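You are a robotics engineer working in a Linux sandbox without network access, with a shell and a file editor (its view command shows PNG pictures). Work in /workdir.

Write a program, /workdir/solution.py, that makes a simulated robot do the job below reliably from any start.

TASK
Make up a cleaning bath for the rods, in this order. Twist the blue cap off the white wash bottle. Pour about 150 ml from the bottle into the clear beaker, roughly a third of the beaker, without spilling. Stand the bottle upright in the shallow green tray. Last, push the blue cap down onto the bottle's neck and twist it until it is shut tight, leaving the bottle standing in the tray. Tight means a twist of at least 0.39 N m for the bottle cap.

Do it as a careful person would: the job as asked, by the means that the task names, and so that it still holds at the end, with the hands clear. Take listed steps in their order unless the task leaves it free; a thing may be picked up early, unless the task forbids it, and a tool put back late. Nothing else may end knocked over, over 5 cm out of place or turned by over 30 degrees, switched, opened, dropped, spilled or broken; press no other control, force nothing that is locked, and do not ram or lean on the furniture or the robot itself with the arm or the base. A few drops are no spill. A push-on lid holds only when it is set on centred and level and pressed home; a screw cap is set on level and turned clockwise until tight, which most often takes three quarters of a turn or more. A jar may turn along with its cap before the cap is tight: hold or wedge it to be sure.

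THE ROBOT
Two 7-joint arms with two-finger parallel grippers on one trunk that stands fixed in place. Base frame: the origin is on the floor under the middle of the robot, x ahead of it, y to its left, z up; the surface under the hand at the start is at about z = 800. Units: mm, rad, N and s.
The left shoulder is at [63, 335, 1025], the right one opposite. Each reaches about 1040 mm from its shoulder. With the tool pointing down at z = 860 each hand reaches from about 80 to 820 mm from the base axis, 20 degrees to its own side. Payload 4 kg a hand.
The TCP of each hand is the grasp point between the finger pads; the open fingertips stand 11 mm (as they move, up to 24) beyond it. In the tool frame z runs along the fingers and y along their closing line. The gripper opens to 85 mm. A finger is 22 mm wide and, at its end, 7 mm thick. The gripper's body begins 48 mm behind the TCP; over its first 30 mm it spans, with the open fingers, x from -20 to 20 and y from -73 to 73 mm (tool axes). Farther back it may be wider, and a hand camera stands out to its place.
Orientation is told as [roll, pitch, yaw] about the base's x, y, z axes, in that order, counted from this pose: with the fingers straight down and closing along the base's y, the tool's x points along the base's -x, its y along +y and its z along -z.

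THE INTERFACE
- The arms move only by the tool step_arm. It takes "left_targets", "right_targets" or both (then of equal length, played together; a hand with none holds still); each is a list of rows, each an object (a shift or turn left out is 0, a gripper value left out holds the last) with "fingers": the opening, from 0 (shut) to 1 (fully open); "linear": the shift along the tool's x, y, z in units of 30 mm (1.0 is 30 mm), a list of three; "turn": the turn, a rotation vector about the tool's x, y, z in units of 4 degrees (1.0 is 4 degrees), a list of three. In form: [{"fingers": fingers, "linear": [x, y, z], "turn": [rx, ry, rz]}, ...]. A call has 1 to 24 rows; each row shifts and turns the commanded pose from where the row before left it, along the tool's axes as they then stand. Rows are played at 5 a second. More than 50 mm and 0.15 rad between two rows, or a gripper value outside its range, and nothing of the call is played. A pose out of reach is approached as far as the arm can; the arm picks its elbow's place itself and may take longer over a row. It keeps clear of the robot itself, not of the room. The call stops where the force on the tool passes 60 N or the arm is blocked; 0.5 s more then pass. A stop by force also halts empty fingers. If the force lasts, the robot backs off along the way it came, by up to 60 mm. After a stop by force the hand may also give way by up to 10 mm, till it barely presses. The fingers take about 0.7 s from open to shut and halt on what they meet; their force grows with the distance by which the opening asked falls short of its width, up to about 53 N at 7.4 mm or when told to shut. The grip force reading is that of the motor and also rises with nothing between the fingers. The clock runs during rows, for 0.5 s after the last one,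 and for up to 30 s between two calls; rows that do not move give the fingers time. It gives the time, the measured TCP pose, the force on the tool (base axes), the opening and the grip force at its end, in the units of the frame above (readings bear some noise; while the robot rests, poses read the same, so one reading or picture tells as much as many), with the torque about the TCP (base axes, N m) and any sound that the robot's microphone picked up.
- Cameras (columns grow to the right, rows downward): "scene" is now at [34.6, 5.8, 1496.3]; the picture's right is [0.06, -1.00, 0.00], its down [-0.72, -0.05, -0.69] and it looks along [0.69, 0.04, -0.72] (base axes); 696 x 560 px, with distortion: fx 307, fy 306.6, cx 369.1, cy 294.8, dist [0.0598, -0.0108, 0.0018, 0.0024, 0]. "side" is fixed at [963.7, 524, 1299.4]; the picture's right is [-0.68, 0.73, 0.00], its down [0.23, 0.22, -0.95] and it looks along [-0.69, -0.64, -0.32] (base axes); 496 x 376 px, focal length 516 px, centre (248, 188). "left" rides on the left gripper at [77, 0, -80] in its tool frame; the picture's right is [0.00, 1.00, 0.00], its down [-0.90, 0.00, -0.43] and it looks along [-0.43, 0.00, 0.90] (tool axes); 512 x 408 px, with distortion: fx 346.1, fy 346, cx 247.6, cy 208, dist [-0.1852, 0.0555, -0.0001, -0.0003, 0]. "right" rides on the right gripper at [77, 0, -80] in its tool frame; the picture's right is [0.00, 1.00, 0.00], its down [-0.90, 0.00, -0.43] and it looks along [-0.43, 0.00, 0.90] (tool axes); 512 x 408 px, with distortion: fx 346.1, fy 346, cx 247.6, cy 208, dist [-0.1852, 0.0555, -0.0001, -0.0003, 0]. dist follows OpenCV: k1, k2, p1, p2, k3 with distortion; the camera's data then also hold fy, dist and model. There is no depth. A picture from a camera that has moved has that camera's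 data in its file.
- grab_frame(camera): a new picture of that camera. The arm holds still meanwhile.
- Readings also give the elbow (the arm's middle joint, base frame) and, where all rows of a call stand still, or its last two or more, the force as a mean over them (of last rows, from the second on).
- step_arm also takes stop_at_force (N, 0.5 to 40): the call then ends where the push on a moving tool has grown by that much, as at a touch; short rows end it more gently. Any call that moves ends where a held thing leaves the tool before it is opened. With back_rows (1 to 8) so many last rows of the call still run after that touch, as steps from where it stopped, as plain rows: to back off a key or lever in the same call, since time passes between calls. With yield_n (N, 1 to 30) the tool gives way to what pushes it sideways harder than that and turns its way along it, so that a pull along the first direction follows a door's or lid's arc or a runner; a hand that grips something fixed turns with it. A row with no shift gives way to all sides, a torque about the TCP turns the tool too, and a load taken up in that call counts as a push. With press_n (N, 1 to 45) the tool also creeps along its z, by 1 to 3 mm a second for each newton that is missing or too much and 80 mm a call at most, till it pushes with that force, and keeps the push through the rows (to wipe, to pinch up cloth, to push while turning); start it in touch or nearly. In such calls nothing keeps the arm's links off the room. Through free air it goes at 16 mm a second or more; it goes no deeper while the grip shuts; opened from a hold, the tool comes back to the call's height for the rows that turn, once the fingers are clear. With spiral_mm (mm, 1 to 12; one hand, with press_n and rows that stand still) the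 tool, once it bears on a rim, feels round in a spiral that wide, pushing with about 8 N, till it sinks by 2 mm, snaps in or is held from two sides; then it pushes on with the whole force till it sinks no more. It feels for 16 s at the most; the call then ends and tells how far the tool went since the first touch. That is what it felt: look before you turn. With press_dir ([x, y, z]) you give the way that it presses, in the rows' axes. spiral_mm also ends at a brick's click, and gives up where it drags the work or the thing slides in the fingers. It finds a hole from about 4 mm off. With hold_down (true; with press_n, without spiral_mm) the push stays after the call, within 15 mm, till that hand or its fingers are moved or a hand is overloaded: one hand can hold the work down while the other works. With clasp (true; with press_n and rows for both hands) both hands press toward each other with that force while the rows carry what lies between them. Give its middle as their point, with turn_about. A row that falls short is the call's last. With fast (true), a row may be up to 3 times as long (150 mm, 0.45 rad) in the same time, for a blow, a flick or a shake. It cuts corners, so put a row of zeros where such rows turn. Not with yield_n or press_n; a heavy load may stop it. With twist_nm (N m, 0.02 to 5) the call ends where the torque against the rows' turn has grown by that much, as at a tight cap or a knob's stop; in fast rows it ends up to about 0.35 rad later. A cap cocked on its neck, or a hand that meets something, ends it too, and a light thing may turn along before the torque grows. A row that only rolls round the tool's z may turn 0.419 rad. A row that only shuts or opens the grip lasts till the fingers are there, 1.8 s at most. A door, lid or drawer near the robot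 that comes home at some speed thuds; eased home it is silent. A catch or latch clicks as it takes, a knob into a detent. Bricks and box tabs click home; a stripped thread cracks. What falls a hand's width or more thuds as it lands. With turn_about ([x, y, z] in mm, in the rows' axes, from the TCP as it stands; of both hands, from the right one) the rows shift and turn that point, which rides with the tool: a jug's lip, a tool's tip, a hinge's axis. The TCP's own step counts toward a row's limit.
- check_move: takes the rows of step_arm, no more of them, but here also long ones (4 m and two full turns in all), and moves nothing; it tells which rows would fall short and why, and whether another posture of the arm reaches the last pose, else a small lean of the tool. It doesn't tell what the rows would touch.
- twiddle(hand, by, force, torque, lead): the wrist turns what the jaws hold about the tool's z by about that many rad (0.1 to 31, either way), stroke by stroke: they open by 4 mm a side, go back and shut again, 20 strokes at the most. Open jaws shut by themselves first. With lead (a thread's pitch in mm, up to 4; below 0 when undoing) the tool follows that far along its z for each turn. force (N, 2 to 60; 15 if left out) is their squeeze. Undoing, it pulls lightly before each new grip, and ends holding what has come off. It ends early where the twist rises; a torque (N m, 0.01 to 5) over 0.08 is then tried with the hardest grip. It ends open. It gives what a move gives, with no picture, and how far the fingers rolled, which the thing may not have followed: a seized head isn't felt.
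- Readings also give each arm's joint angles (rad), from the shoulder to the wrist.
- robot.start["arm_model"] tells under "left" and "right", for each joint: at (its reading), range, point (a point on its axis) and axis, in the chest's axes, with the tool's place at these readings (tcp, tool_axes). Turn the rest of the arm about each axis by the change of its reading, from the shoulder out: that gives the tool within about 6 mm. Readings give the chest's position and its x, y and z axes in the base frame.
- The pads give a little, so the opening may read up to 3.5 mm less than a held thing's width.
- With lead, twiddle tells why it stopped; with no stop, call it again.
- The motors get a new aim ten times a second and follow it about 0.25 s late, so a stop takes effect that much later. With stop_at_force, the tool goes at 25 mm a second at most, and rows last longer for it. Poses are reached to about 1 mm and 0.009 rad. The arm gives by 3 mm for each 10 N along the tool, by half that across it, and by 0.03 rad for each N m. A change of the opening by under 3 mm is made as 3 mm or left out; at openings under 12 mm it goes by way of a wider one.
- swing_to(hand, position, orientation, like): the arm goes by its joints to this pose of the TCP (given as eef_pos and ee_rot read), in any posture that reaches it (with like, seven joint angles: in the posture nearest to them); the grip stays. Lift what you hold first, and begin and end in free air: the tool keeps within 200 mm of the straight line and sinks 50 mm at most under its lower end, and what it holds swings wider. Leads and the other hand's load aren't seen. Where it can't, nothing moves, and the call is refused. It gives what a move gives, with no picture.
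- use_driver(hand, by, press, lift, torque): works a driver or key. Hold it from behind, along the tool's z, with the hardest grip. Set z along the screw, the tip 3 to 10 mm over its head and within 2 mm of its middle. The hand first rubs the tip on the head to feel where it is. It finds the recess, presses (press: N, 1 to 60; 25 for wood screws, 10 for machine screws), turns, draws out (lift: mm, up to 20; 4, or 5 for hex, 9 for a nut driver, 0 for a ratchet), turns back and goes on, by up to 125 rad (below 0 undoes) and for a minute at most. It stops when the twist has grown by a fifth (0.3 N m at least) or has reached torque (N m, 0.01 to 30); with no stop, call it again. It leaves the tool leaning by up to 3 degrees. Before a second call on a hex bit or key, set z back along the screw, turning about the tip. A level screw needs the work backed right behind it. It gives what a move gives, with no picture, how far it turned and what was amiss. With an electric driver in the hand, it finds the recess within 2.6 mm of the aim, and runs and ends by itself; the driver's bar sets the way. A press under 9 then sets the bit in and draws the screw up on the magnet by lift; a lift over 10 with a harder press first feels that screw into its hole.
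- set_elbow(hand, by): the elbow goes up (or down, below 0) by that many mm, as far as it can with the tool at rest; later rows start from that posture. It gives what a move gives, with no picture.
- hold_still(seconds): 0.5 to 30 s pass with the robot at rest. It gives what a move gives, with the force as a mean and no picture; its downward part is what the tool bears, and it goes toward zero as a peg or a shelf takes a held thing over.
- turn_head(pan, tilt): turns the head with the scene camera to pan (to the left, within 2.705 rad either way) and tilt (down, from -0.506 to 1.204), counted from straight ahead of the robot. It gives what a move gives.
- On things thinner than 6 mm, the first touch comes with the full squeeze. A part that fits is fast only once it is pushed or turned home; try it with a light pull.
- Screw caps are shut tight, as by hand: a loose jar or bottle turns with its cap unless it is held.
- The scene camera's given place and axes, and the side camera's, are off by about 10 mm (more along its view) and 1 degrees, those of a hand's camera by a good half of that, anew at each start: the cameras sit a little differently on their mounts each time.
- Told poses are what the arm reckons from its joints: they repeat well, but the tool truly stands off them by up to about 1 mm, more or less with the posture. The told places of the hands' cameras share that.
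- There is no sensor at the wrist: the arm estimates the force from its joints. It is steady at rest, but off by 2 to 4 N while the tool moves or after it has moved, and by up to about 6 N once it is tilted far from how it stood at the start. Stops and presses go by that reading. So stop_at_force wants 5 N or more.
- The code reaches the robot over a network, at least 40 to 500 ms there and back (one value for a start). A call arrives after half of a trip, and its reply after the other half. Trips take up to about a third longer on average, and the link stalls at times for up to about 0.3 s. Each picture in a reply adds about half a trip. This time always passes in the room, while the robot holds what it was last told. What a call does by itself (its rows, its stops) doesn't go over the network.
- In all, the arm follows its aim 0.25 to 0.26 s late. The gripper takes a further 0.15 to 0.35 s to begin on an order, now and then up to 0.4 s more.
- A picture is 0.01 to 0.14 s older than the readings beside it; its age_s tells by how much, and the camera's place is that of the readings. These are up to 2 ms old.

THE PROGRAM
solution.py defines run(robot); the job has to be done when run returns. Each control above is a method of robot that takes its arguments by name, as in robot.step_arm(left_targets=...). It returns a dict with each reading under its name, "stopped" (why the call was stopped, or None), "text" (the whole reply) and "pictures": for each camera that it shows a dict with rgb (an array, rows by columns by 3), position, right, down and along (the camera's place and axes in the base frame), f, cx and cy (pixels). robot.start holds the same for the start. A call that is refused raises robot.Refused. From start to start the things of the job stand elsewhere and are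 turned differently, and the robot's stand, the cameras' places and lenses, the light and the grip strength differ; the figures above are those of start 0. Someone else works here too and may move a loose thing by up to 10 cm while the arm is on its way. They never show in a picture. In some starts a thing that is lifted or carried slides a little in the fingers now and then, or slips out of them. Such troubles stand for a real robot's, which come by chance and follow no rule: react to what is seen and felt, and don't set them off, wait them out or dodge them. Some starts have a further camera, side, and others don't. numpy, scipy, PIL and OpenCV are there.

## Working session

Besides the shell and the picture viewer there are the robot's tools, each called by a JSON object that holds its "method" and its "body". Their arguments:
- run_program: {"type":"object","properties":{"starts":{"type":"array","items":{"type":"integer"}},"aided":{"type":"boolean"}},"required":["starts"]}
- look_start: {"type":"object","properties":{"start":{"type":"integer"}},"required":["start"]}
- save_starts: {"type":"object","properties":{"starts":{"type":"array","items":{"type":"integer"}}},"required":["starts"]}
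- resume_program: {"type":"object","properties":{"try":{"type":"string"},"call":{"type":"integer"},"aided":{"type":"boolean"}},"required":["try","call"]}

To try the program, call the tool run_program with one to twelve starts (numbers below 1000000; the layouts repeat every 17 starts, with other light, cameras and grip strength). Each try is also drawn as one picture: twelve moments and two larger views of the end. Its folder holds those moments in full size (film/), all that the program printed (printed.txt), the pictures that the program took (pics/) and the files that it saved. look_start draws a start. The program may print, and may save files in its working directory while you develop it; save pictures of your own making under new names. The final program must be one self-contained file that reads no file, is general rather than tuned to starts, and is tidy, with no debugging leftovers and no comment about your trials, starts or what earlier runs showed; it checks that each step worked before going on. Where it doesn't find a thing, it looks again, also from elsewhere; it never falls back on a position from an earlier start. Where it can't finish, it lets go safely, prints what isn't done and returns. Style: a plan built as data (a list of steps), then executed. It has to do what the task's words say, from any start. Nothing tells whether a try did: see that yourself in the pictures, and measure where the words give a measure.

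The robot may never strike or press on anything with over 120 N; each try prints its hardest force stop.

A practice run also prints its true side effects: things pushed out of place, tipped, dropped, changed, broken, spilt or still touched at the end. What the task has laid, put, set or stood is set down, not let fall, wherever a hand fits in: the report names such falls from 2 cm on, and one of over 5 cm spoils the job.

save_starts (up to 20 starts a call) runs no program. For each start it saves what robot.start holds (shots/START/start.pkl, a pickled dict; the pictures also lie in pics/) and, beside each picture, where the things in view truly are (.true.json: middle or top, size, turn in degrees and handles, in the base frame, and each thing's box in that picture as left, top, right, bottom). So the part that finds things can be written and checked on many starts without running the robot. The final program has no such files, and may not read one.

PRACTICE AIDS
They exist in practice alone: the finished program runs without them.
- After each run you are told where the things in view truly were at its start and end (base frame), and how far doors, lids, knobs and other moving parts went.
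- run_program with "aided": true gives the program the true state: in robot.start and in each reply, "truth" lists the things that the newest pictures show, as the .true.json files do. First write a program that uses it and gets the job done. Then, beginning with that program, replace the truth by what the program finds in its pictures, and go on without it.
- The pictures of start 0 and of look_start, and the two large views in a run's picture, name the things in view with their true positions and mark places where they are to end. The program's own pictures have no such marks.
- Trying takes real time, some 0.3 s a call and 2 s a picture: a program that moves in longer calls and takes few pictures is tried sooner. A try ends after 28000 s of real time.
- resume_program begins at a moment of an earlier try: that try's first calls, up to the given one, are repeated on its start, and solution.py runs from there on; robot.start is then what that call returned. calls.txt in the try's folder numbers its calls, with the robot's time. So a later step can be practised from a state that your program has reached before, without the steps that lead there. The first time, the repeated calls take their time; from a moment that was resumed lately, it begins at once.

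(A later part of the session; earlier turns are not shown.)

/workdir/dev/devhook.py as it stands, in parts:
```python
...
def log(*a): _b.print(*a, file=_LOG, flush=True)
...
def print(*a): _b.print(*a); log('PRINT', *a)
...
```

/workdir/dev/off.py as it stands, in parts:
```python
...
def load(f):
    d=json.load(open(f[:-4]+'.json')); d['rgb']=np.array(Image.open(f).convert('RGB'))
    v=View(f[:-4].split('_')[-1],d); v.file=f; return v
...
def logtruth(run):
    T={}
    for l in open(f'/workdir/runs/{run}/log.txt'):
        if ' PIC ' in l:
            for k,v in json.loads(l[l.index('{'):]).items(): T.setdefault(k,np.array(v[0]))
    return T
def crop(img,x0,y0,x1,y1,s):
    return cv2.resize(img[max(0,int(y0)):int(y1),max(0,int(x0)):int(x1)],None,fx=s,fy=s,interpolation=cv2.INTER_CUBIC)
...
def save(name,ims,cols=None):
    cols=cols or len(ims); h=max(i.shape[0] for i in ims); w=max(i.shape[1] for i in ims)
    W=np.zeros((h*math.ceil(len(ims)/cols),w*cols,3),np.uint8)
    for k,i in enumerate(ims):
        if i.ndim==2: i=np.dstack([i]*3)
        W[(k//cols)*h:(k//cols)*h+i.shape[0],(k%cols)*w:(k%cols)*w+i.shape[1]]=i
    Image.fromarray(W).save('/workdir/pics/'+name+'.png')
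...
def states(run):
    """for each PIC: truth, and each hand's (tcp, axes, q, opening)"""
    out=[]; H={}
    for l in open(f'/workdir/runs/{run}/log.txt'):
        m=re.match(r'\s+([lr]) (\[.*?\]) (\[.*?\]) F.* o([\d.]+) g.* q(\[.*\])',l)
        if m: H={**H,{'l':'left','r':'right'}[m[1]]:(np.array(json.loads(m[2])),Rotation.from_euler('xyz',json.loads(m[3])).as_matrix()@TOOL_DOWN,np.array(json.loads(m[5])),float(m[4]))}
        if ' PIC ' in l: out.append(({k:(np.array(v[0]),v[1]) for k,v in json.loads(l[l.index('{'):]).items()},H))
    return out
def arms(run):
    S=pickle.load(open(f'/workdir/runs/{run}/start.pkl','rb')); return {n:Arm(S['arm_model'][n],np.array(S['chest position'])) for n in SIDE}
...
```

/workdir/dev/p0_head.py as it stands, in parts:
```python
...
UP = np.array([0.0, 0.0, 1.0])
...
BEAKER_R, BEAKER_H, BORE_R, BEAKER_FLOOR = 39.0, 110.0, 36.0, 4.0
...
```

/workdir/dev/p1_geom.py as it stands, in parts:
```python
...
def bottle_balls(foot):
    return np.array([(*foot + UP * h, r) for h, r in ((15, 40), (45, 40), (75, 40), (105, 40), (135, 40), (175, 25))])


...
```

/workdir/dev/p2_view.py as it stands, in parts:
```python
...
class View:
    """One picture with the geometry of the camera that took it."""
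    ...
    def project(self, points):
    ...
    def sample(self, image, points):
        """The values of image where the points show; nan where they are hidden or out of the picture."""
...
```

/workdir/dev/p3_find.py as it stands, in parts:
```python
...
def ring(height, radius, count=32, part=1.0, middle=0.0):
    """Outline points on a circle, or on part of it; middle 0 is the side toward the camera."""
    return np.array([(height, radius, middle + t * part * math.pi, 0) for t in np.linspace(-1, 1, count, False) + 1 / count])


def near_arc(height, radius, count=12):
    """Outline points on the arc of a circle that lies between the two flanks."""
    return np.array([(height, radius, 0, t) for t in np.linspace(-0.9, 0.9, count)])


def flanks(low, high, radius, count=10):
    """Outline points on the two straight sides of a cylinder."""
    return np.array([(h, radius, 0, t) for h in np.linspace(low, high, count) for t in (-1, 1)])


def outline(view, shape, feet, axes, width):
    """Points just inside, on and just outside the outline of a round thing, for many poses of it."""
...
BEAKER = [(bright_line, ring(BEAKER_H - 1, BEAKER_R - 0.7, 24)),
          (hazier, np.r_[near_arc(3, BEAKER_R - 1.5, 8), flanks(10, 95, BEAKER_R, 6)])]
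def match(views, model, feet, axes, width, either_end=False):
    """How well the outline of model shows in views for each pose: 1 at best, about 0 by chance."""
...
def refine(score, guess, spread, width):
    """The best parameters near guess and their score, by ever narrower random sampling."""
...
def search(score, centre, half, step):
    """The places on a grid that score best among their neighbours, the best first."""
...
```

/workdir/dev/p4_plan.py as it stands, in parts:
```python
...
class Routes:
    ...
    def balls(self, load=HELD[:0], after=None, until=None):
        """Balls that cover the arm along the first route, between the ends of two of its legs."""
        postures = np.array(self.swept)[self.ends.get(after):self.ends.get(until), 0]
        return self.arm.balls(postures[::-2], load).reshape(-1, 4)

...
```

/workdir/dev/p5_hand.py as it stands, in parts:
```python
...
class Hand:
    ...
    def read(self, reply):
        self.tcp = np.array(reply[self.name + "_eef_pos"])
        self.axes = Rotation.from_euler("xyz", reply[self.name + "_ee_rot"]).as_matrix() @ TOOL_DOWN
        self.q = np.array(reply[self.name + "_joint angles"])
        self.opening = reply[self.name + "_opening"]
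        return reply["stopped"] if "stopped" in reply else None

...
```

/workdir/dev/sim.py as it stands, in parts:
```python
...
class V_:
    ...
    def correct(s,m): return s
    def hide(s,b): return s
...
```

```bash
cd /workdir; ./lg 025_start50 | head -50; ./lg 025_start46 | grep -n -B8 -A6 Setback; cat /tmp/sim1.txt | grep -v ' ok ' | cut -c1-700; grep -c ok /tmp/sim1.txt
```

```text
== 025_start50
 find bottle [727.05 -98.6 800. ] 0.92
 find beaker [626.24 107.6 800. ] 0.62
 find tray [ 529.67 -161.42 809. ] 0.71
 plan left [8.7] {'grip': [729, -99, 895, 345], 'shift': [542, -9, 930, 375], 'to beaker': [570, 209, 930, 390], 'to tray': [531, -162, 930, 330]}
 plan right [inf] {'grip': [729, -99, 895, 0], 'shift': [542, -10, 930, 0], 'to beaker': [628, -9, 930, 0], 'to tray': [531, -162, 930, -30]}
 plan left [8.7] {'grip': [729, -99, 895, 345], 'shift': [542, -9, 930, 375], 'to beaker': [570, 209, 930, 390], 'to tray': [531, -162, 930, 330]}
 find bottle [727.34 -97.7 800. ] 0.88
 find bottle [727.65 -97.66 800. ] 0.89
 see bottle [728.4 -99.79 800. ] 0.9
 see bottle [728.79 -99.94 800. ] 0.93
 plan left [7.65] {'shift': [541, -9, 930, 405], 'to beaker': [570, 209, 930, 390], 'to tray': [532, -161, 930, 360]}
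42 step_arm 113.8  STOP stopped in row 11 (left hand): the force on the tool changed by as much as was asked; the 
 see bottle [540.56 -10.42 800. ] 0.89
 see cap [540.22 -9.18 991. ] 0.84
 see cap [540.56 -9.83 991. ] 0.81
55 twiddle 154.1 {'hand': 'right', 'by': -12.0, 'force': 50, 'lead': -4.0} STOP it has come off its thread and is still held -4.73 
 cap and mouth [541.27 -9.29 988. ] 0.91 [-2.25 0.41 5.14 0. ] 0.88
 plan left [6.38] {'to beaker': [570, 210, 930, 390], 'to tray': [532, -161, 930, 360]}
60 step_arm 167.3  STOP stopped in row 7 (right hand): the force on the tool changed by as much as was asked; the 
 plan left [6.44] {'to beaker': [570, 210, 930, 390], 'to tray': [532, -161, 930, 360]}
 by way of rest
 find beaker [625.13 108.83 800. ] 0.55
 find beaker [622.34 110.62 800. ] 0.35
 find beaker [626.18 111.44 800. ] 0.32
 find beaker [625.74 111.62 800. ] 0.34
 find beaker [626.26 111.66 800. ] 0.34
 find beaker [626.3 112.08 800. ] 0.36
PRINT Setback in 'pour 150 ml into the beaker': the beaker was not found again
 plan left [6.36] {'to beaker': [569, 211, 930, 390], 'to tray': [532, -161, 930, 360]}
 find beaker [625.11 110.59 800. ] 0.39
 find beaker [624.94 110.19 800. ] 0.46
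 find beaker [624.83 110.84 800. ] 0.34
 find beaker [626.13 111.14 800. ] 0.34
 find beaker [626.05 111.45 800. ] 0.36
 find beaker [626.5 111.7 800. ] 0.36
 find beaker [626.46 111.84 800. ] 0.37
PRINT Setback in 'pour 150 ml into the beaker': the beaker was not found again
 plan left [6.53] {'to beaker': [569, 212, 930, 390], 'to tray': [532, -162, 930, 345]}
 find beaker [624.84 110.69 800. ] 0.4
 find beaker [625.1 110.93 800. ] 0.35
 find beaker [625.92 111.08 800. ] 0.33
 find beaker [625.91 111.36 800. ] 0.35
 find beaker [626.77 111.65 800. ] 0.35
 find beaker [626.76 111.83 800. ] 0.36
PRINT Setback in 'pour 150 ml into the beaker': the beaker was not found again
 plan left [6.44] {'to beaker': [569, 213, 930, 390], 'to tray': [532, -162, 930, 345]}
 find beaker [625.25 110.37 800. ] 0.39
 find beaker [625.09 110.06 800. ] 0.47
 find beaker [625.92 110.5 800. ] 0.33
18-44 step_arm 138.4  STOP stopped in row 7 (right hand): the force on the tool changed by as much as was asked; the 
19- plan left [5.21] {'to beaker': [569, 136, 930, 270], 'to tray': [342, -151, 930, 255]}
20- by way of rest
21- find beaker [685.56 142.07 800. ] 0.3
22- find beaker [685.53 142.16 800. ] 0.35
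23- find beaker [685.51 142.15 800. ] 0.37
24- find beaker [685.51 142.15 800. ] 0.37
25- find beaker [685.5 141.99 800. ] 0.38
26:PRINT Setback in 'pour 150 ml into the beaker': the beaker was not found again
27- plan left [5.21] {'to beaker': [569, 136, 930, 270], 'to tray': [342, -151, 930, 255]}
28- find beaker [685.52 141.98 800. ] 0.32
29- find beaker [684.62 141.88 800. ] 0.38
30- find beaker [684.62 141.86 800. ] 0.4
31- find beaker [686.32 142.45 800. ] 0.48
32- beaker [686.63 143.21 800. ] 0.47
7 1 FAIL 19s arms21 beaker13 bottle-4 sight1.00 moved tray [ 71. -43.] | > 'stand the bottle in the tray': the tray has been moved | > 'push the cap onto the neck': no clear way was found for the hand that works the cap | > 'push the cap onto the neck': no clear way was found for the hand that works the cap | > 'push the cap onto the neck': no clear way was found for the hand that works the cap | > 'push the cap onto the neck': no clear way was found for the hand that works the cap | > 'push the cap onto the neck': no clear way was found for the hand that works the cap | > 'push the cap onto the neck': no clear way was found for the hand that works the cap | cap falls [296. 213. 800.] 2 | > 
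7 2 FAIL 33s arms21 beaker13 bottle-4 sight1.00 cap falls [ 509. -114.  800.] 0 | > 'twist the cap off the bottle': the left arm was stopped: the held thing left the tool | moved capat [33. 90.] | > 'push the cap onto the neck': the right arm was stopped: the arm fell short of its aim | > 'stand the bottle in the tray': the right arm was stopped: the arm fell short of its aim | > 'push the cap onto the neck': the right arm was stopped: the arm fell short of its aim | > 'push the cap onto the neck': the right arm was stopped: the arm fell short of its aim | > 'push the cap onto the neck': the right arm was stopped: the arm fell short of its aim | > 'push the cap onto the neck': the right arm 
0 3 FAIL 29s arms1 beaker13 bottle-4 sight1.00 moved tray [-90. -28.] | cap falls [630. 102. 800.] 2 | > 'twist the cap off the bottle': the right arm was stopped: the held thing left the tool | > 'stand the bottle in the tray': the tray has been moved | > 'push the cap onto the neck': no clear way was found for the hand that works the cap | > 'lay the cap aside': no clear way was found for the hand that works the cap | > 'lay the cap aside': no clear way was found for the hand that works the cap | > 'lay the cap aside': no clear way was found for the hand that works the cap | > 'lay the cap aside': no clear way was found for the hand that works the cap | > 'lay the cap aside': no clear way 
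6 4 FAIL 16s arms23 beaker-13 bottle-4 sight1.00 moved beaker [69. 34.] | !! near beaker left -12 call 21 | > 'pour 150 ml into the beaker': the beaker has been moved | cap falls [684. 151. 800.] 1 | > 'push the cap onto the neck': the left arm was stopped: the held thing left the tool | > 'push the cap onto the neck': no clear way was found for the hand that works the cap | > 'lay the cap aside': no clear way was found for the hand that works the cap | > 'lay the cap aside': no clear way was found for the hand that works the cap | > 'lay the cap aside': no clear way was found for the hand that works the cap | > 'lay the cap aside': no clear way was found for the hand that works the cap | > 
12 6 FAIL 27s arms14 beaker27 bottle-4 moved bottle [36. 34.] | > 'twist the cap off the bottle': the bottle has been moved | bottle slides | > 'pour 150 ml into the beaker': the bottle has slid in the fingers | > 'pour 150 ml into the beaker': the right arm was stopped: the arm fell short of its aim | > 'pour 150 ml into the beaker': the right arm was stopped: the arm fell short of its aim | > 'pour 150 ml into the beaker': row too long | > 'pour 150 ml into the beaker': row too long | > 'pour 150 ml into the beaker': row too long | > 'put the bottle down': row too long | > Not done: pour 150 ml into the beaker; stand the bottle in the tray; push the cap onto the ne
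79
```

```bash
cd /workdir; cat pic; grep -n 'PIC\|find beaker' runs/025_start50/log.txt | cut -c1-60 | sed -n 20,60p; grep -n 'PIC\|beaker \[' runs/025_start46/log.txt | cut -c1-60 | sed -n 18,50p
```

```text
#!/bin/bash
# pic run cols scale n1 n2 ... (PIC numbers)
r=$1; c=$2; s=$3; shift 3; f=(); for n in "$@"; do if [[ $n == *:* ]]; then rr=${n%:*}; n=${n#*:}; else rr=$r; fi; f+=($(ls /workdir/runs/$rr/pics/*.png | grep -v /000_ | sed -n "${n}p")); done; python3 /workdir/dev/mont.py /workdir/pics/m.png $c $s "${f[@]}"
72:38 PIC 19 left {"bottle": [[634.0, -55.0, 929.0], 0], "be
77:40 PIC 20 right {"bottle": [[540.0, -10.0, 928.0], 0], "b
78:41 PIC 21 left {"bottle": [[540.0, -10.0, 928.0], 0], "be
85:44 PIC 22 left {"bottle": [[541.0, -10.0, 894.0], 0], "be
96:49 PIC 23 right {"bottle": [[541.0, -10.0, 894.0], 0], "b
102:52 PIC 24 right {"bottle": [[541.0, -10.0, 894.0], 0], "
112:57 PIC 25 right {"bottle": [[541.0, -10.0, 894.0], 0], "
135:66 PIC 26 right {"bottle": [[541.0, -10.0, 894.0], 0], "
136:67 PIC 27 scene {"bottle": [[541.0, -10.0, 894.0], 0], "
137:   NOTE find beaker [625.13 108.83 800.  ] 0.55
140:69 PIC 28 right {"bottle": [[541.0, -10.0, 928.0], 0], "
141:70 PIC 29 left {"bottle": [[541.0, -10.0, 928.0], 0], "b
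146:72 PIC 30 right {"bottle": [[445.0, 113.0, 929.0], 0], "
147:73 PIC 31 left {"bottle": [[445.0, 113.0, 928.0], 0], "b
152:75 PIC 32 right {"bottle": [[567.0, 209.0, 931.0], 0], "
153:76 PIC 33 left {"bottle": [[567.0, 209.0, 931.0], 0], "b
159:78 PIC 34 right {"bottle": [[567.0, 209.0, 931.0], 0], "
160:79 PIC 35 scene {"bottle": [[567.0, 209.0, 931.0], 0], "
161:   NOTE find beaker [622.34 110.62 800.  ] 0.35
165:81 PIC 36 right {"bottle": [[567.0, 209.0, 931.0], 0], "
166:82 PIC 37 scene {"bottle": [[567.0, 209.0, 931.0], 0], "
167:   NOTE find beaker [626.18 111.44 800.  ] 0.32
171:84 PIC 38 right {"bottle": [[567.0, 209.0, 931.0], 0], "
172:85 PIC 39 scene {"bottle": [[567.0, 209.0, 931.0], 0], "
173:   NOTE find beaker [625.74 111.62 800.  ] 0.34
177:87 PIC 40 right {"bottle": [[567.0, 209.0, 931.0], 0], "
178:88 PIC 41 scene {"bottle": [[567.0, 209.0, 931.0], 0], "
179:   NOTE find beaker [626.26 111.66 800.  ] 0.34
183:90 PIC 42 right {"bottle": [[567.0, 209.0, 931.0], 0], "
184:91 PIC 43 scene {"bottle": [[567.0, 209.0, 931.0], 0], "
185:   NOTE find beaker [626.3  112.08 800.  ] 0.36
193:94 PIC 44 right {"bottle": [[567.0, 210.0, 931.0], 0], "
194:95 PIC 45 scene {"bottle": [[567.0, 210.0, 931.0], 0], "
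195:   NOTE find beaker [625.11 110.59 800.  ] 0.39
199:97 PIC 46 right {"bottle": [[567.0, 209.0, 931.0], 0], "
200:98 PIC 47 scene {"bottle": [[567.0, 209.0, 931.0], 0], "
201:   NOTE find beaker [624.94 110.19 800.  ] 0.46
202:99 PIC 48 right {"bottle": [[567.0, 209.0, 931.0], 0], "
203:100 PIC 49 left {"bottle": [[567.0, 209.0, 931.0], 0], "
208:102 PIC 50 right {"bottle": [[567.0, 210.0, 930.0], 0], 
209:103 PIC 51 left {"bottle": [[567.0, 210.0, 930.0], 0], "
69:36 PIC 17 right {"bottle": [[629.0, -154.0, 894.0], 0], "
79:41 PIC 18 right {"bottle": [[629.0, -155.0, 894.0], 0], "
102:50 PIC 19 right {"bottle": [[629.0, -154.0, 894.0], 0], 
103:51 PIC 20 scene {"bottle": [[629.0, -154.0, 894.0], 0], 
104:   NOTE find beaker [685.56 142.07 800.  ] 0.3
106:52 PIC 21 right {"bottle": [[629.0, -155.0, 894.0], 0], 
107:53 PIC 22 scene {"bottle": [[629.0, -155.0, 894.0], 0], 
108:   NOTE find beaker [685.53 142.16 800.  ] 0.35
110:54 PIC 23 right {"bottle": [[629.0, -155.0, 894.0], 0], 
111:55 PIC 24 scene {"bottle": [[629.0, -155.0, 894.0], 0], 
112:   NOTE find beaker [685.51 142.15 800.  ] 0.37
116:57 PIC 25 right {"bottle": [[629.0, -155.0, 894.0], 0], 
117:58 PIC 26 scene {"bottle": [[629.0, -155.0, 894.0], 0], 
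118:   NOTE find beaker [685.51 142.15 800.  ] 0.37
122:60 PIC 27 right {"bottle": [[629.0, -154.0, 894.0], 0], 
123:61 PIC 28 scene {"bottle": [[629.0, -154.0, 894.0], 0], 
124:   NOTE find beaker [685.5  141.99 800.  ] 0.38
130:63 PIC 29 right {"bottle": [[629.0, -155.0, 894.0], 0], 
131:64 PIC 30 scene {"bottle": [[629.0, -155.0, 894.0], 0], 
132:   NOTE find beaker [685.52 141.98 800.  ] 0.32
134:65 PIC 31 right {"bottle": [[629.0, -155.0, 894.0], 0], 
135:66 PIC 32 scene {"bottle": [[629.0, -155.0, 894.0], 0], 
136:   NOTE find beaker [684.62 141.88 800.  ] 0.38
138:67 PIC 33 right {"bottle": [[629.0, -155.0, 894.0], 0], 
139:68 PIC 34 scene {"bottle": [[629.0, -155.0, 894.0], 0], 
140:   NOTE find beaker [684.62 141.86 800.  ] 0.4
143:70 PIC 35 right {"bottle": [[629.0, -155.0, 928.0], 0], 
144:71 PIC 36 left {"bottle": [[629.0, -155.0, 928.0], 0], "
149:73 PIC 37 right {"bottle": [[491.0, -30.0, 930.0], 0], "
150:74 PIC 38 left {"bottle": [[491.0, -30.0, 929.0], 0], "b
155:76 PIC 39 right {"bottle": [[569.0, 139.0, 928.0], 0], "
156:77 PIC 40 left {"bottle": [[569.0, 139.0, 928.0], 0], "b
162:79 PIC 41 right {"bottle": [[569.0, 139.0, 928.0], 0], "
```

```bash
cd /workdir; ./pic 025_start50 3 1.0 34 35 36 025_start46:19 025_start46:20 025_start46:41
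```

```text
(no output)
```

View /workdir/pics/m.png

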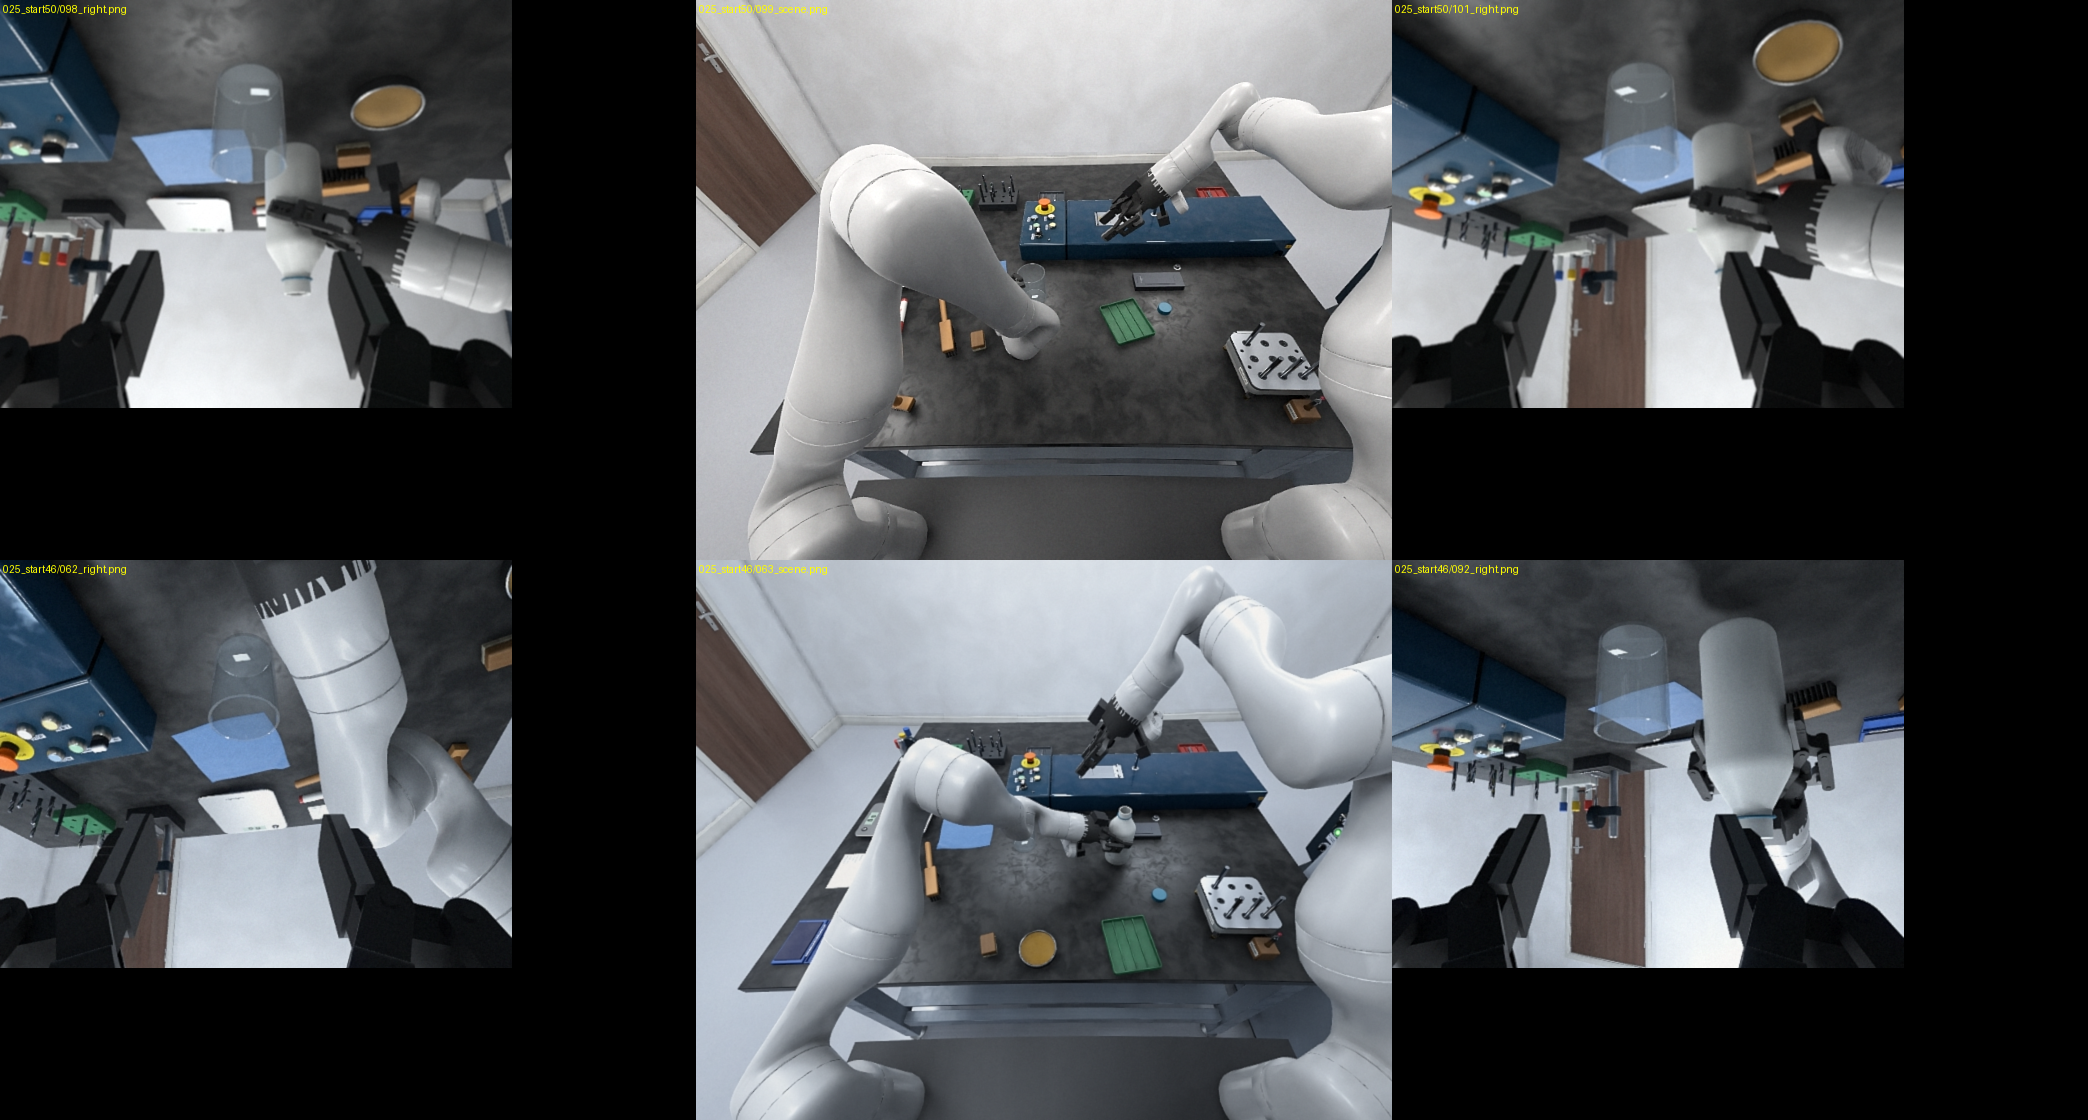

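```bash
cd /workdir/dev; cat > d_beaker.py <<'EOF'
def note(*a): pass
exec(open('off.py').read())
# dataset: (run, idx, hand view, scene view, beaker truth) for each 'find beaker' after the survey
out=[]
for run in sorted(os.path.basename(os.path.dirname(f)) for f in glob.glob('/workdir/runs/02[1-9]*/room.pkl')):
    M=pickle.load(open(f'/workdir/runs/{run}/room.pkl','rb'))['mounts']; A=arms(run); St=states(run)
    files=[f for f in sorted(glob.glob(f'/workdir/runs/{run}/pics/*.png')) if '/000_' not in f]
    n=0; seen=[]
    for l in open(f'/workdir/runs/{run}/log.txt'):
        if ' PIC ' in l: n+=1
        if 'NOTE find beaker' in l and n>10:
            T,H=St[n-2]; bk=logtruth(run)['beaker'].copy(); bk[2]=800
            vs=[]
            for k in (n-2,n-1):
                v=load(files[k]); v.correct(M[v.camera]); v.hide(np.concatenate([A[m].balls(H[m][2][None])[0] for m in H]))
                b=(T.get('bottle') or St[n-1][0].get('bottle'))
                if b: v.hide(bottle_balls(b[0]-94*UP))
                vs.append(v)
            if all(np.linalg.norm(vs[0].origin-o)>30 for o in seen): out.append((run,n-1,[v.__dict__ for v in vs],bk)); seen.append(vs[0].origin)
pickle.dump(out,open('/tmp/beakers.pkl','wb')); print(len(out))
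EOF
python3 d_beaker.py; ls -la /tmp/beakers.pkl
cat > t_bk.py <<'EOF'
def note(*a): pass
exec(open('off.py').read())
def mk(d): v=View.__new__(View); v.__dict__=d; return v
D=[(r,n,[mk(d) for d in vs],b) for r,n,vs,b in pickle.load(open('/tmp/beakers.pkl','rb'))]
if __name__=='__main__':
    ims=[]
    for r,n,vs,b in D:
        if r in('025_start50','025_start46','024_start47','025_start45','022_start42'):
            v=vs[0]; c=v.project(b+55*UP); ims.append(crop(v.rgb,c[0]-60,c[1]-75,c[0]+60,c[1]+75,2.5))
    save('m',ims[:18],6)
EOF
python3 t_bk.py
```

```text
52
-rw-r--r-- 1 agent agent 498169609 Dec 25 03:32 /tmp/beakers.pkl
```

View /workdir/pics/m.png

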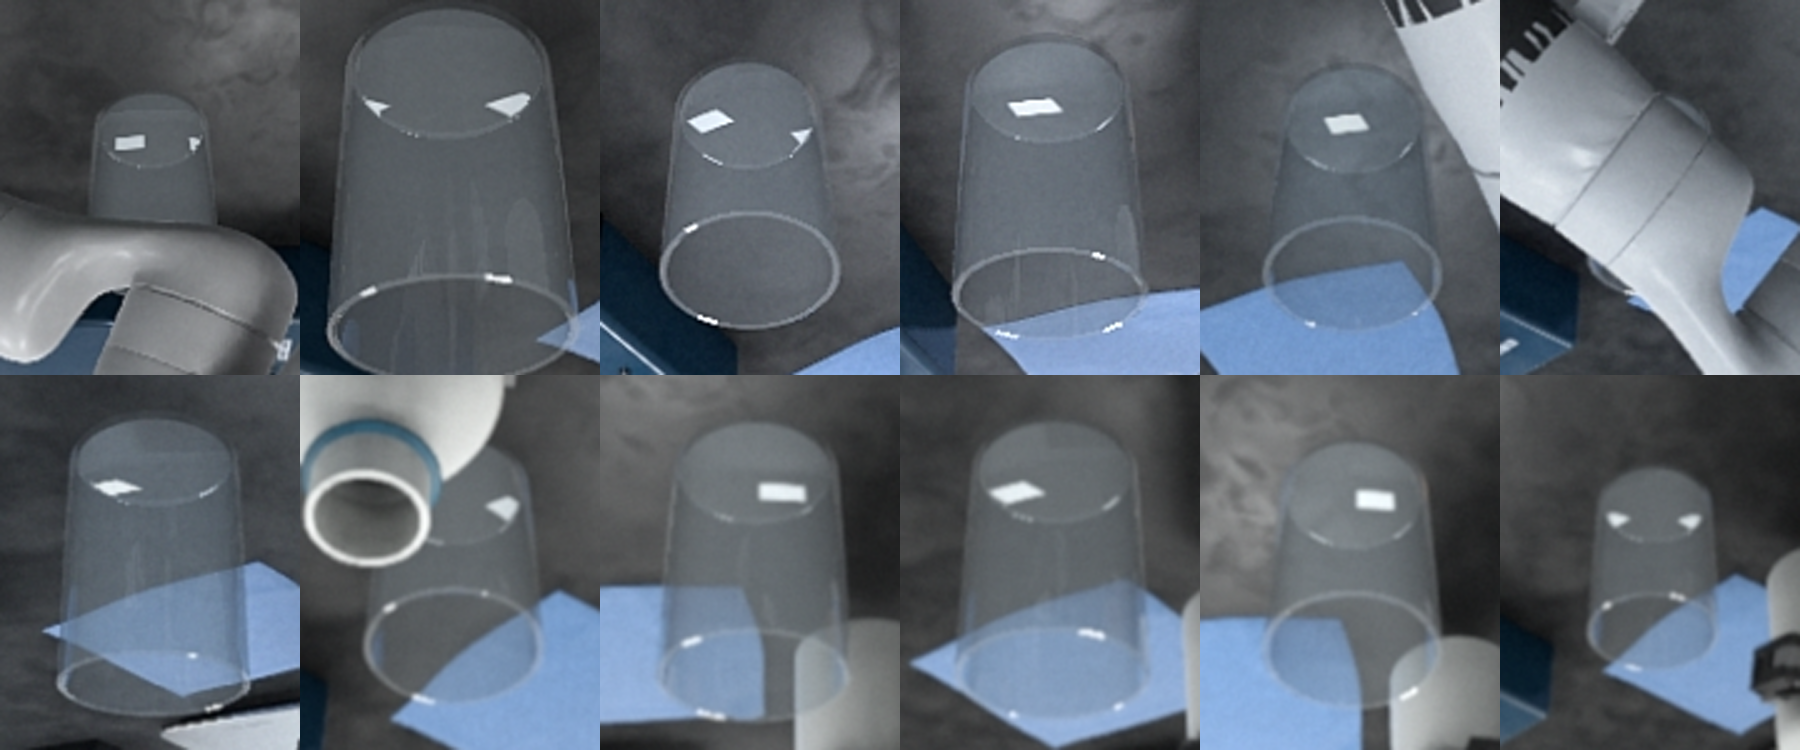

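```bash
cd /workdir/dev; cat > t_bk2.py <<'EOF'
import os; os.environ['OMP_NUM_THREADS']=os.environ['OPENBLAS_NUM_THREADS']='1'
exec(open('t_bk.py').read().split("if __name__")[0])
def models(k):
    def pale(view):
        if getattr(view,'k',None)!=k: view.k=k; view.pale=view.light-k*np.maximum(view.blue,0)
        return view.pale
    def hz(view,points):
        inside,_,outside=view.sample(pale(view),points)
        return np.tanh((inside-outside)/0.1)*(np.abs(inside-outside)<0.8)
    def bl(view,points):
        inside,on,outside=view.sample(pale(view),points)
        return np.tanh(np.minimum(on-inside,on-outside)/0.08+0.3)
    def bl2(view,points):
        inside,on,outside=view.sample(pale(view),points)
        return np.tanh(np.minimum(on-inside,on-outside)/0.04+0.3)
    return hz,bl,bl2
def variant(name):
    k=float(name[1:]); hz,bl,bl2=models(k)
    if name[0]=='a': return [(bl,BEAKER[0][1]),(hz,BEAKER[1][1])]
    if name[0]=='b': return [(bl2,BEAKER[0][1]),(hz,BEAKER[1][1])]
    if name[0]=='c': return [(bl2,BEAKER[0][1]),(hz,np.r_[near_arc(3, BEAKER_R - 1.5, 12), flanks(10, 95, BEAKER_R, 10)])]
    if name[0]=='d': return [(bl2,BEAKER[0][1]),(hz,np.r_[near_arc(3, BEAKER_R - 1.5, 12), flanks(10, 95, BEAKER_R, 10),ring(4,BORE_R,8,0.35,math.pi)])]
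def test(name):
    M=variant(name); R=[]
    for r,n,vs,b in D:
        def score(places,width): return match(vs,M,np.c_[places,np.full(len(places),800)],UP,max(width,2.5))
        p,q=refine(score,b[:2],[3,3],3)
        f=max([q2 for p2,q2 in (refine(score,pl,[5,5],5) for pl in search(score,b,(150,150),5)) if np.linalg.norm(p2-b[:2])>15],default=0)
        R.append((q,f,np.linalg.norm(p-b[:2])))
    R=np.array(R); print(name,'true',np.sort(R[:,0])[:8],np.median(R[:,0]).round(2),'false',np.sort(R[:,1])[-4:],np.median(R[:,1]).round(2),'err',np.percentile(R[:,2],[50,90,100]),flush=True)
    if len(sys.argv)==2:
        for (r,n,_,_),x in zip(D,R):
            if x[0]<0.5 or x[1]>0.33 or x[2]>4: print(r,n,x)
import multiprocessing as mp
with mp.Pool(2) as p: p.map(test,sys.argv[1:],1)
EOF
pkill -f sim.py; time python3 t_bk2.py a0 a1.5 b1.5 c1.5 d1.5 c2.5
```

```text
a0 true [0.07 0.16 0.16 0.28 0.32 0.34 0.35 0.39] 0.65 false [0.54 0.58 0.63 0.65] 0.34 err [ 1.36  4.64 46.92]
a1.5 true [0.07 0.08 0.15 0.16 0.18 0.21 0.36 0.37] 0.59 false [0.49 0.55 0.55 0.57] 0.33 err [ 1.44  7.34 23.37]
b1.5 true [0.04 0.04 0.08 0.18 0.21 0.25 0.37 0.37] 0.6 false [0.49 0.55 0.56 0.57] 0.31 err [ 1.57  5.24 23.57]
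c1.5 true [0.03 0.09 0.15 0.19 0.21 0.25 0.35 0.35] 0.6 false [0.47 0.5  0.51 0.55] 0.35 err [ 1.55  5.38 24.79]
d1.5 true [0.05 0.08 0.1  0.13 0.16 0.22 0.36 0.4 ] 0.62 false [0.48 0.5  0.5  0.53] 0.32 err [ 1.62  5.59 23.57]
c2.5 true [0.02 0.05 0.14 0.15 0.18 0.19 0.2  0.29] 0.53 false [0.46 0.48 0.51 0.56] 0.35 err [ 1.61  5.99 25.06]
real	2m36.212s
user	4m55.044s
sys	0m10.424s
```

```bash
cd /workdir/dev; python3 - <<'EOF'
s=open('t_bk2.py').read()
s=s.replace("""f=max([q2 for p2,q2 in (refine(score,pl,[5,5],5) for pl in search(score,b,(150,150),5)) if np.linalg.norm(p2-b[:2])>15],default=0)
        R.append((q,f,np.linalg.norm(p-b[:2])))""","""f,fd=max([(q2,np.linalg.norm(p2-b[:2])) for p2,q2 in (refine(score,pl,[5,5],5) for pl in search(score,b,(150,150),5)) if np.linalg.norm(p2-b[:2])>15],default=(0,0))
        seen=[np.isfinite(v.sample(v.light,outline(v,M[0][1],b[None],UP,0)[1])).mean()/2+np.isfinite(v.sample(v.light,outline(v,M[1][1],b[None],UP,0)[1])).mean()/2 for v in vs]
        R.append((q,f,np.linalg.norm(p-b[:2]),fd,*seen,*[match([v],M,np.r_[p,800][None],UP,2.5)[0] for v in vs]))""")
s=s.replace("if len(sys.argv)==2:","if len(sys.argv)<=3:").replace("if x[0]<0.5 or x[1]>0.33 or x[2]>4: print(r,n,x)","if x[0]<0.5 or x[1]>x[0]-0.1 or x[2]>4: print(name,r,n,x)")
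open('t_bk2.py','w').write(s)
EOF
python3 t_bk2.py a0 d1.5 | sort -k2,3 -s
```

```text
d1.5 021_start0 56 [  0.46   0.32   0.74 133.3    1.     1.     0.48   0.44]
d1.5 021_start0 58 [  0.4    0.31   0.43 135.98   1.     1.     0.36   0.43]
d1.5 021_start0 60 [  0.43   0.37   0.77 174.27   1.     1.     0.38   0.48]
d1.5 021_start0 62 [ 0.13  0.5  23.48 47.22  0.    0.24  0.07  0.12]
a0 021_start0 62 [ 0.65  0.65 46.92 46.95  0.    0.28  0.45  0.59]
d1.5 021_start0 64 [ 0.1   0.42 23.57 45.99  0.22  0.2   0.05  0.09]
a0 021_start0 64 [ 0.16  0.63 31.61 45.52  0.25  0.23  0.15  0.13]
d1.5 021_start0 66 [ 0.05  0.42  5.63 47.45  0.2   0.24  0.1  -0.04]
a0 021_start0 66 [ 0.07  0.58  4.56 46.16  0.22  0.28  0.11 -0.02]
d1.5 023_start42 19 [  0.45   0.2    1.74 162.99   1.     1.     0.82   0.08]
d1.5 024_start43 19 [ 0.41  0.16  0.75 35.03  1.    1.    0.47  0.36]
a0 024_start43 19 [ 0.47  0.21  0.76 31.    1.    1.    0.72  0.22]
d1.5 024_start45 26 [  0.46   0.29   3.19 165.73   0.91   0.59   0.64   0.13]
d1.5 024_start45 34 [  0.71   0.41   4.89 172.09   1.     0.36   0.81   0.24]
a0 024_start45 34 [  0.73   0.45   5.22 173.58   1.     0.35   0.88   0.13]
d1.5 024_start46 19 [ 0.22  0.33  7.2  53.05  0.14  0.19  0.31  0.  ]
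a0 024_start46 19 [  0.34   0.4    6.79 155.1    0.2    0.25   0.27   0.2 ]
d1.5 024_start46 29 [  0.36   0.48   2.77 185.02   0.37   0.     0.51   0.  ]
a0 024_start46 29 [  0.43   0.43   2.85 165.01   0.39   0.     0.6    0.  ]
a0 024_start47 19 [  0.45   0.44   3.67 204.26   0.4    0.     0.63   0.  ]
d1.5 025_start46 19 [ 0.16  0.3  10.15 77.69  0.93  0.19  0.14  0.1 ]
a0 025_start46 19 [ 0.28  0.31  4.12 31.52  0.9   0.25  0.38 -0.06]
d1.5 025_start46 25 [ 0.08  0.21  9.97 84.74  0.    0.19  0.    0.11]
a0 025_start46 25 [  0.16   0.26   8.99 154.17   0.     0.25   0.     0.22]
d1.5 025_start46 41 [  0.46   0.37   5.25 151.61   1.     0.43   0.62   0.  ]
a0 025_start46 41 [  0.47   0.38   4.65 163.     1.     0.45   0.56   0.22]
d1.5 025_start50 34 [  0.44   0.39   3.13 201.83   0.8    0.52   0.58   0.17]
a0 025_start50 34 [  0.35   0.34   4.5  163.73   0.78   0.51   0.29   0.41]
d1.5 025_start50 36 [  0.47   0.33   2.98 199.28   1.     0.52   0.58   0.21]
a0 025_start50 36 [ 0.32  0.34  2.77 55.68  1.    0.51  0.33  0.3 ]
d1.5 025_start50 44 [  0.41   0.32   2.89 201.95   0.88   0.52   0.5    0.23]
a0 025_start50 44 [ 0.39  0.34  2.73 56.28  0.88  0.51  0.39  0.39]
d1.5 true [0.05 0.08 0.1  0.13 0.16 0.22 0.36 0.4 ] 0.62 false [0.48 0.5  0.5  0.53] 0.32 err [ 1.62  5.59 23.57]
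a0 true [0.07 0.16 0.16 0.28 0.32 0.34 0.35 0.39] 0.65 false [0.54 0.58 0.63 0.65] 0.34 err [ 1.36  4.64 46.92]
```

```bash
cd /workdir/dev; python3 - <<'EOF'
s=open('t_bk2.py').read()
s=s.replace("k*np.maximum(view.blue,0)","k*np.maximum(view.blue-0.15,0)")
s=s.replace("    for r,n,vs,b in D:\n","    for r,n,vs,b in D:\n        vs=vs[:1]\n")
s=s.replace("def models(k)","D=[d for d in D if not(d[0]=='021_start0' and d[1]>60)]\ndef models(k)")
s=s.replace("if len(sys.argv)<=3:","if 1:").replace("x[0]<0.5 or x[1]>x[0]-0.1 or x[2]>4","(x[0]<0.5 or x[1]>x[0]-0.1) and x[4]>0.3")
open('t_bk2.py','w').write(s)
EOF
python3 t_bk2.py a0 a2 c2 d2 d1.2 d3 | sort -k2,3 -s
```

```text
d1.2 021_start0 48 [ 0.47  0.26  1.02 76.16  0.88  0.47]
d2 021_start0 60 [  0.48   0.44   1.03 174.39   1.     0.48]
d1.2 021_start0 60 [  0.48   0.44   1.03 174.39   1.     0.48]
d3 021_start0 60 [  0.48   0.44   1.03 174.39   1.     0.48]
a0 025_start46 19 [ 0.38  0.3   4.09 52.87  0.9   0.38]
c2 025_start46 19 [ 0.45  0.27  4.06 76.56  0.91  0.45]
d2 025_start46 19 [ 0.49  0.24  3.92 48.71  0.93  0.49]
d1.2 025_start46 19 [ 0.47  0.28  4.06 27.14  0.93  0.47]
d3 025_start46 19 [ 0.49  0.24  3.71 76.56  0.93  0.49]
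a0 025_start50 34 [ 0.44  0.4   5.35 39.3   0.78  0.44]
a0 025_start50 36 [ 0.39  0.43  4.21 55.8   1.    0.39]
a0 025_start50 44 [ 0.41  0.44  3.12 29.89  0.88  0.41]
a2 true [0.04 0.35 0.53 0.6  0.63 0.63 0.64 0.65] 0.87 false [0.42 0.42 0.43 0.44] 0.35 err [ 1.83  4.67 38.88]
d2 true [0.04 0.35 0.48 0.49 0.5  0.51 0.59 0.6 ] 0.87 false [0.43 0.44 0.46 0.46] 0.33 err [ 1.84  4.1  34.38]
d1.2 true [0.04 0.35 0.47 0.47 0.48 0.51 0.56 0.6 ] 0.85 false [0.44 0.45 0.46 0.46] 0.34 err [ 1.84  4.16 34.38]
d3 true [0.04 0.35 0.48 0.49 0.51 0.54 0.6  0.62] 0.87 false [0.44 0.45 0.46 0.46] 0.33 err [ 1.84  3.93 34.38]
c2 true [0.05 0.4  0.45 0.54 0.6  0.61 0.63 0.64] 0.89 false [0.45 0.45 0.46 0.47] 0.36 err [ 1.92  4.15 34.38]
a0 true [0.07 0.35 0.38 0.39 0.41 0.44 0.57 0.58] 0.8 false [0.41 0.42 0.43 0.44] 0.35 err [ 1.83  4.66 50.4 ]
```

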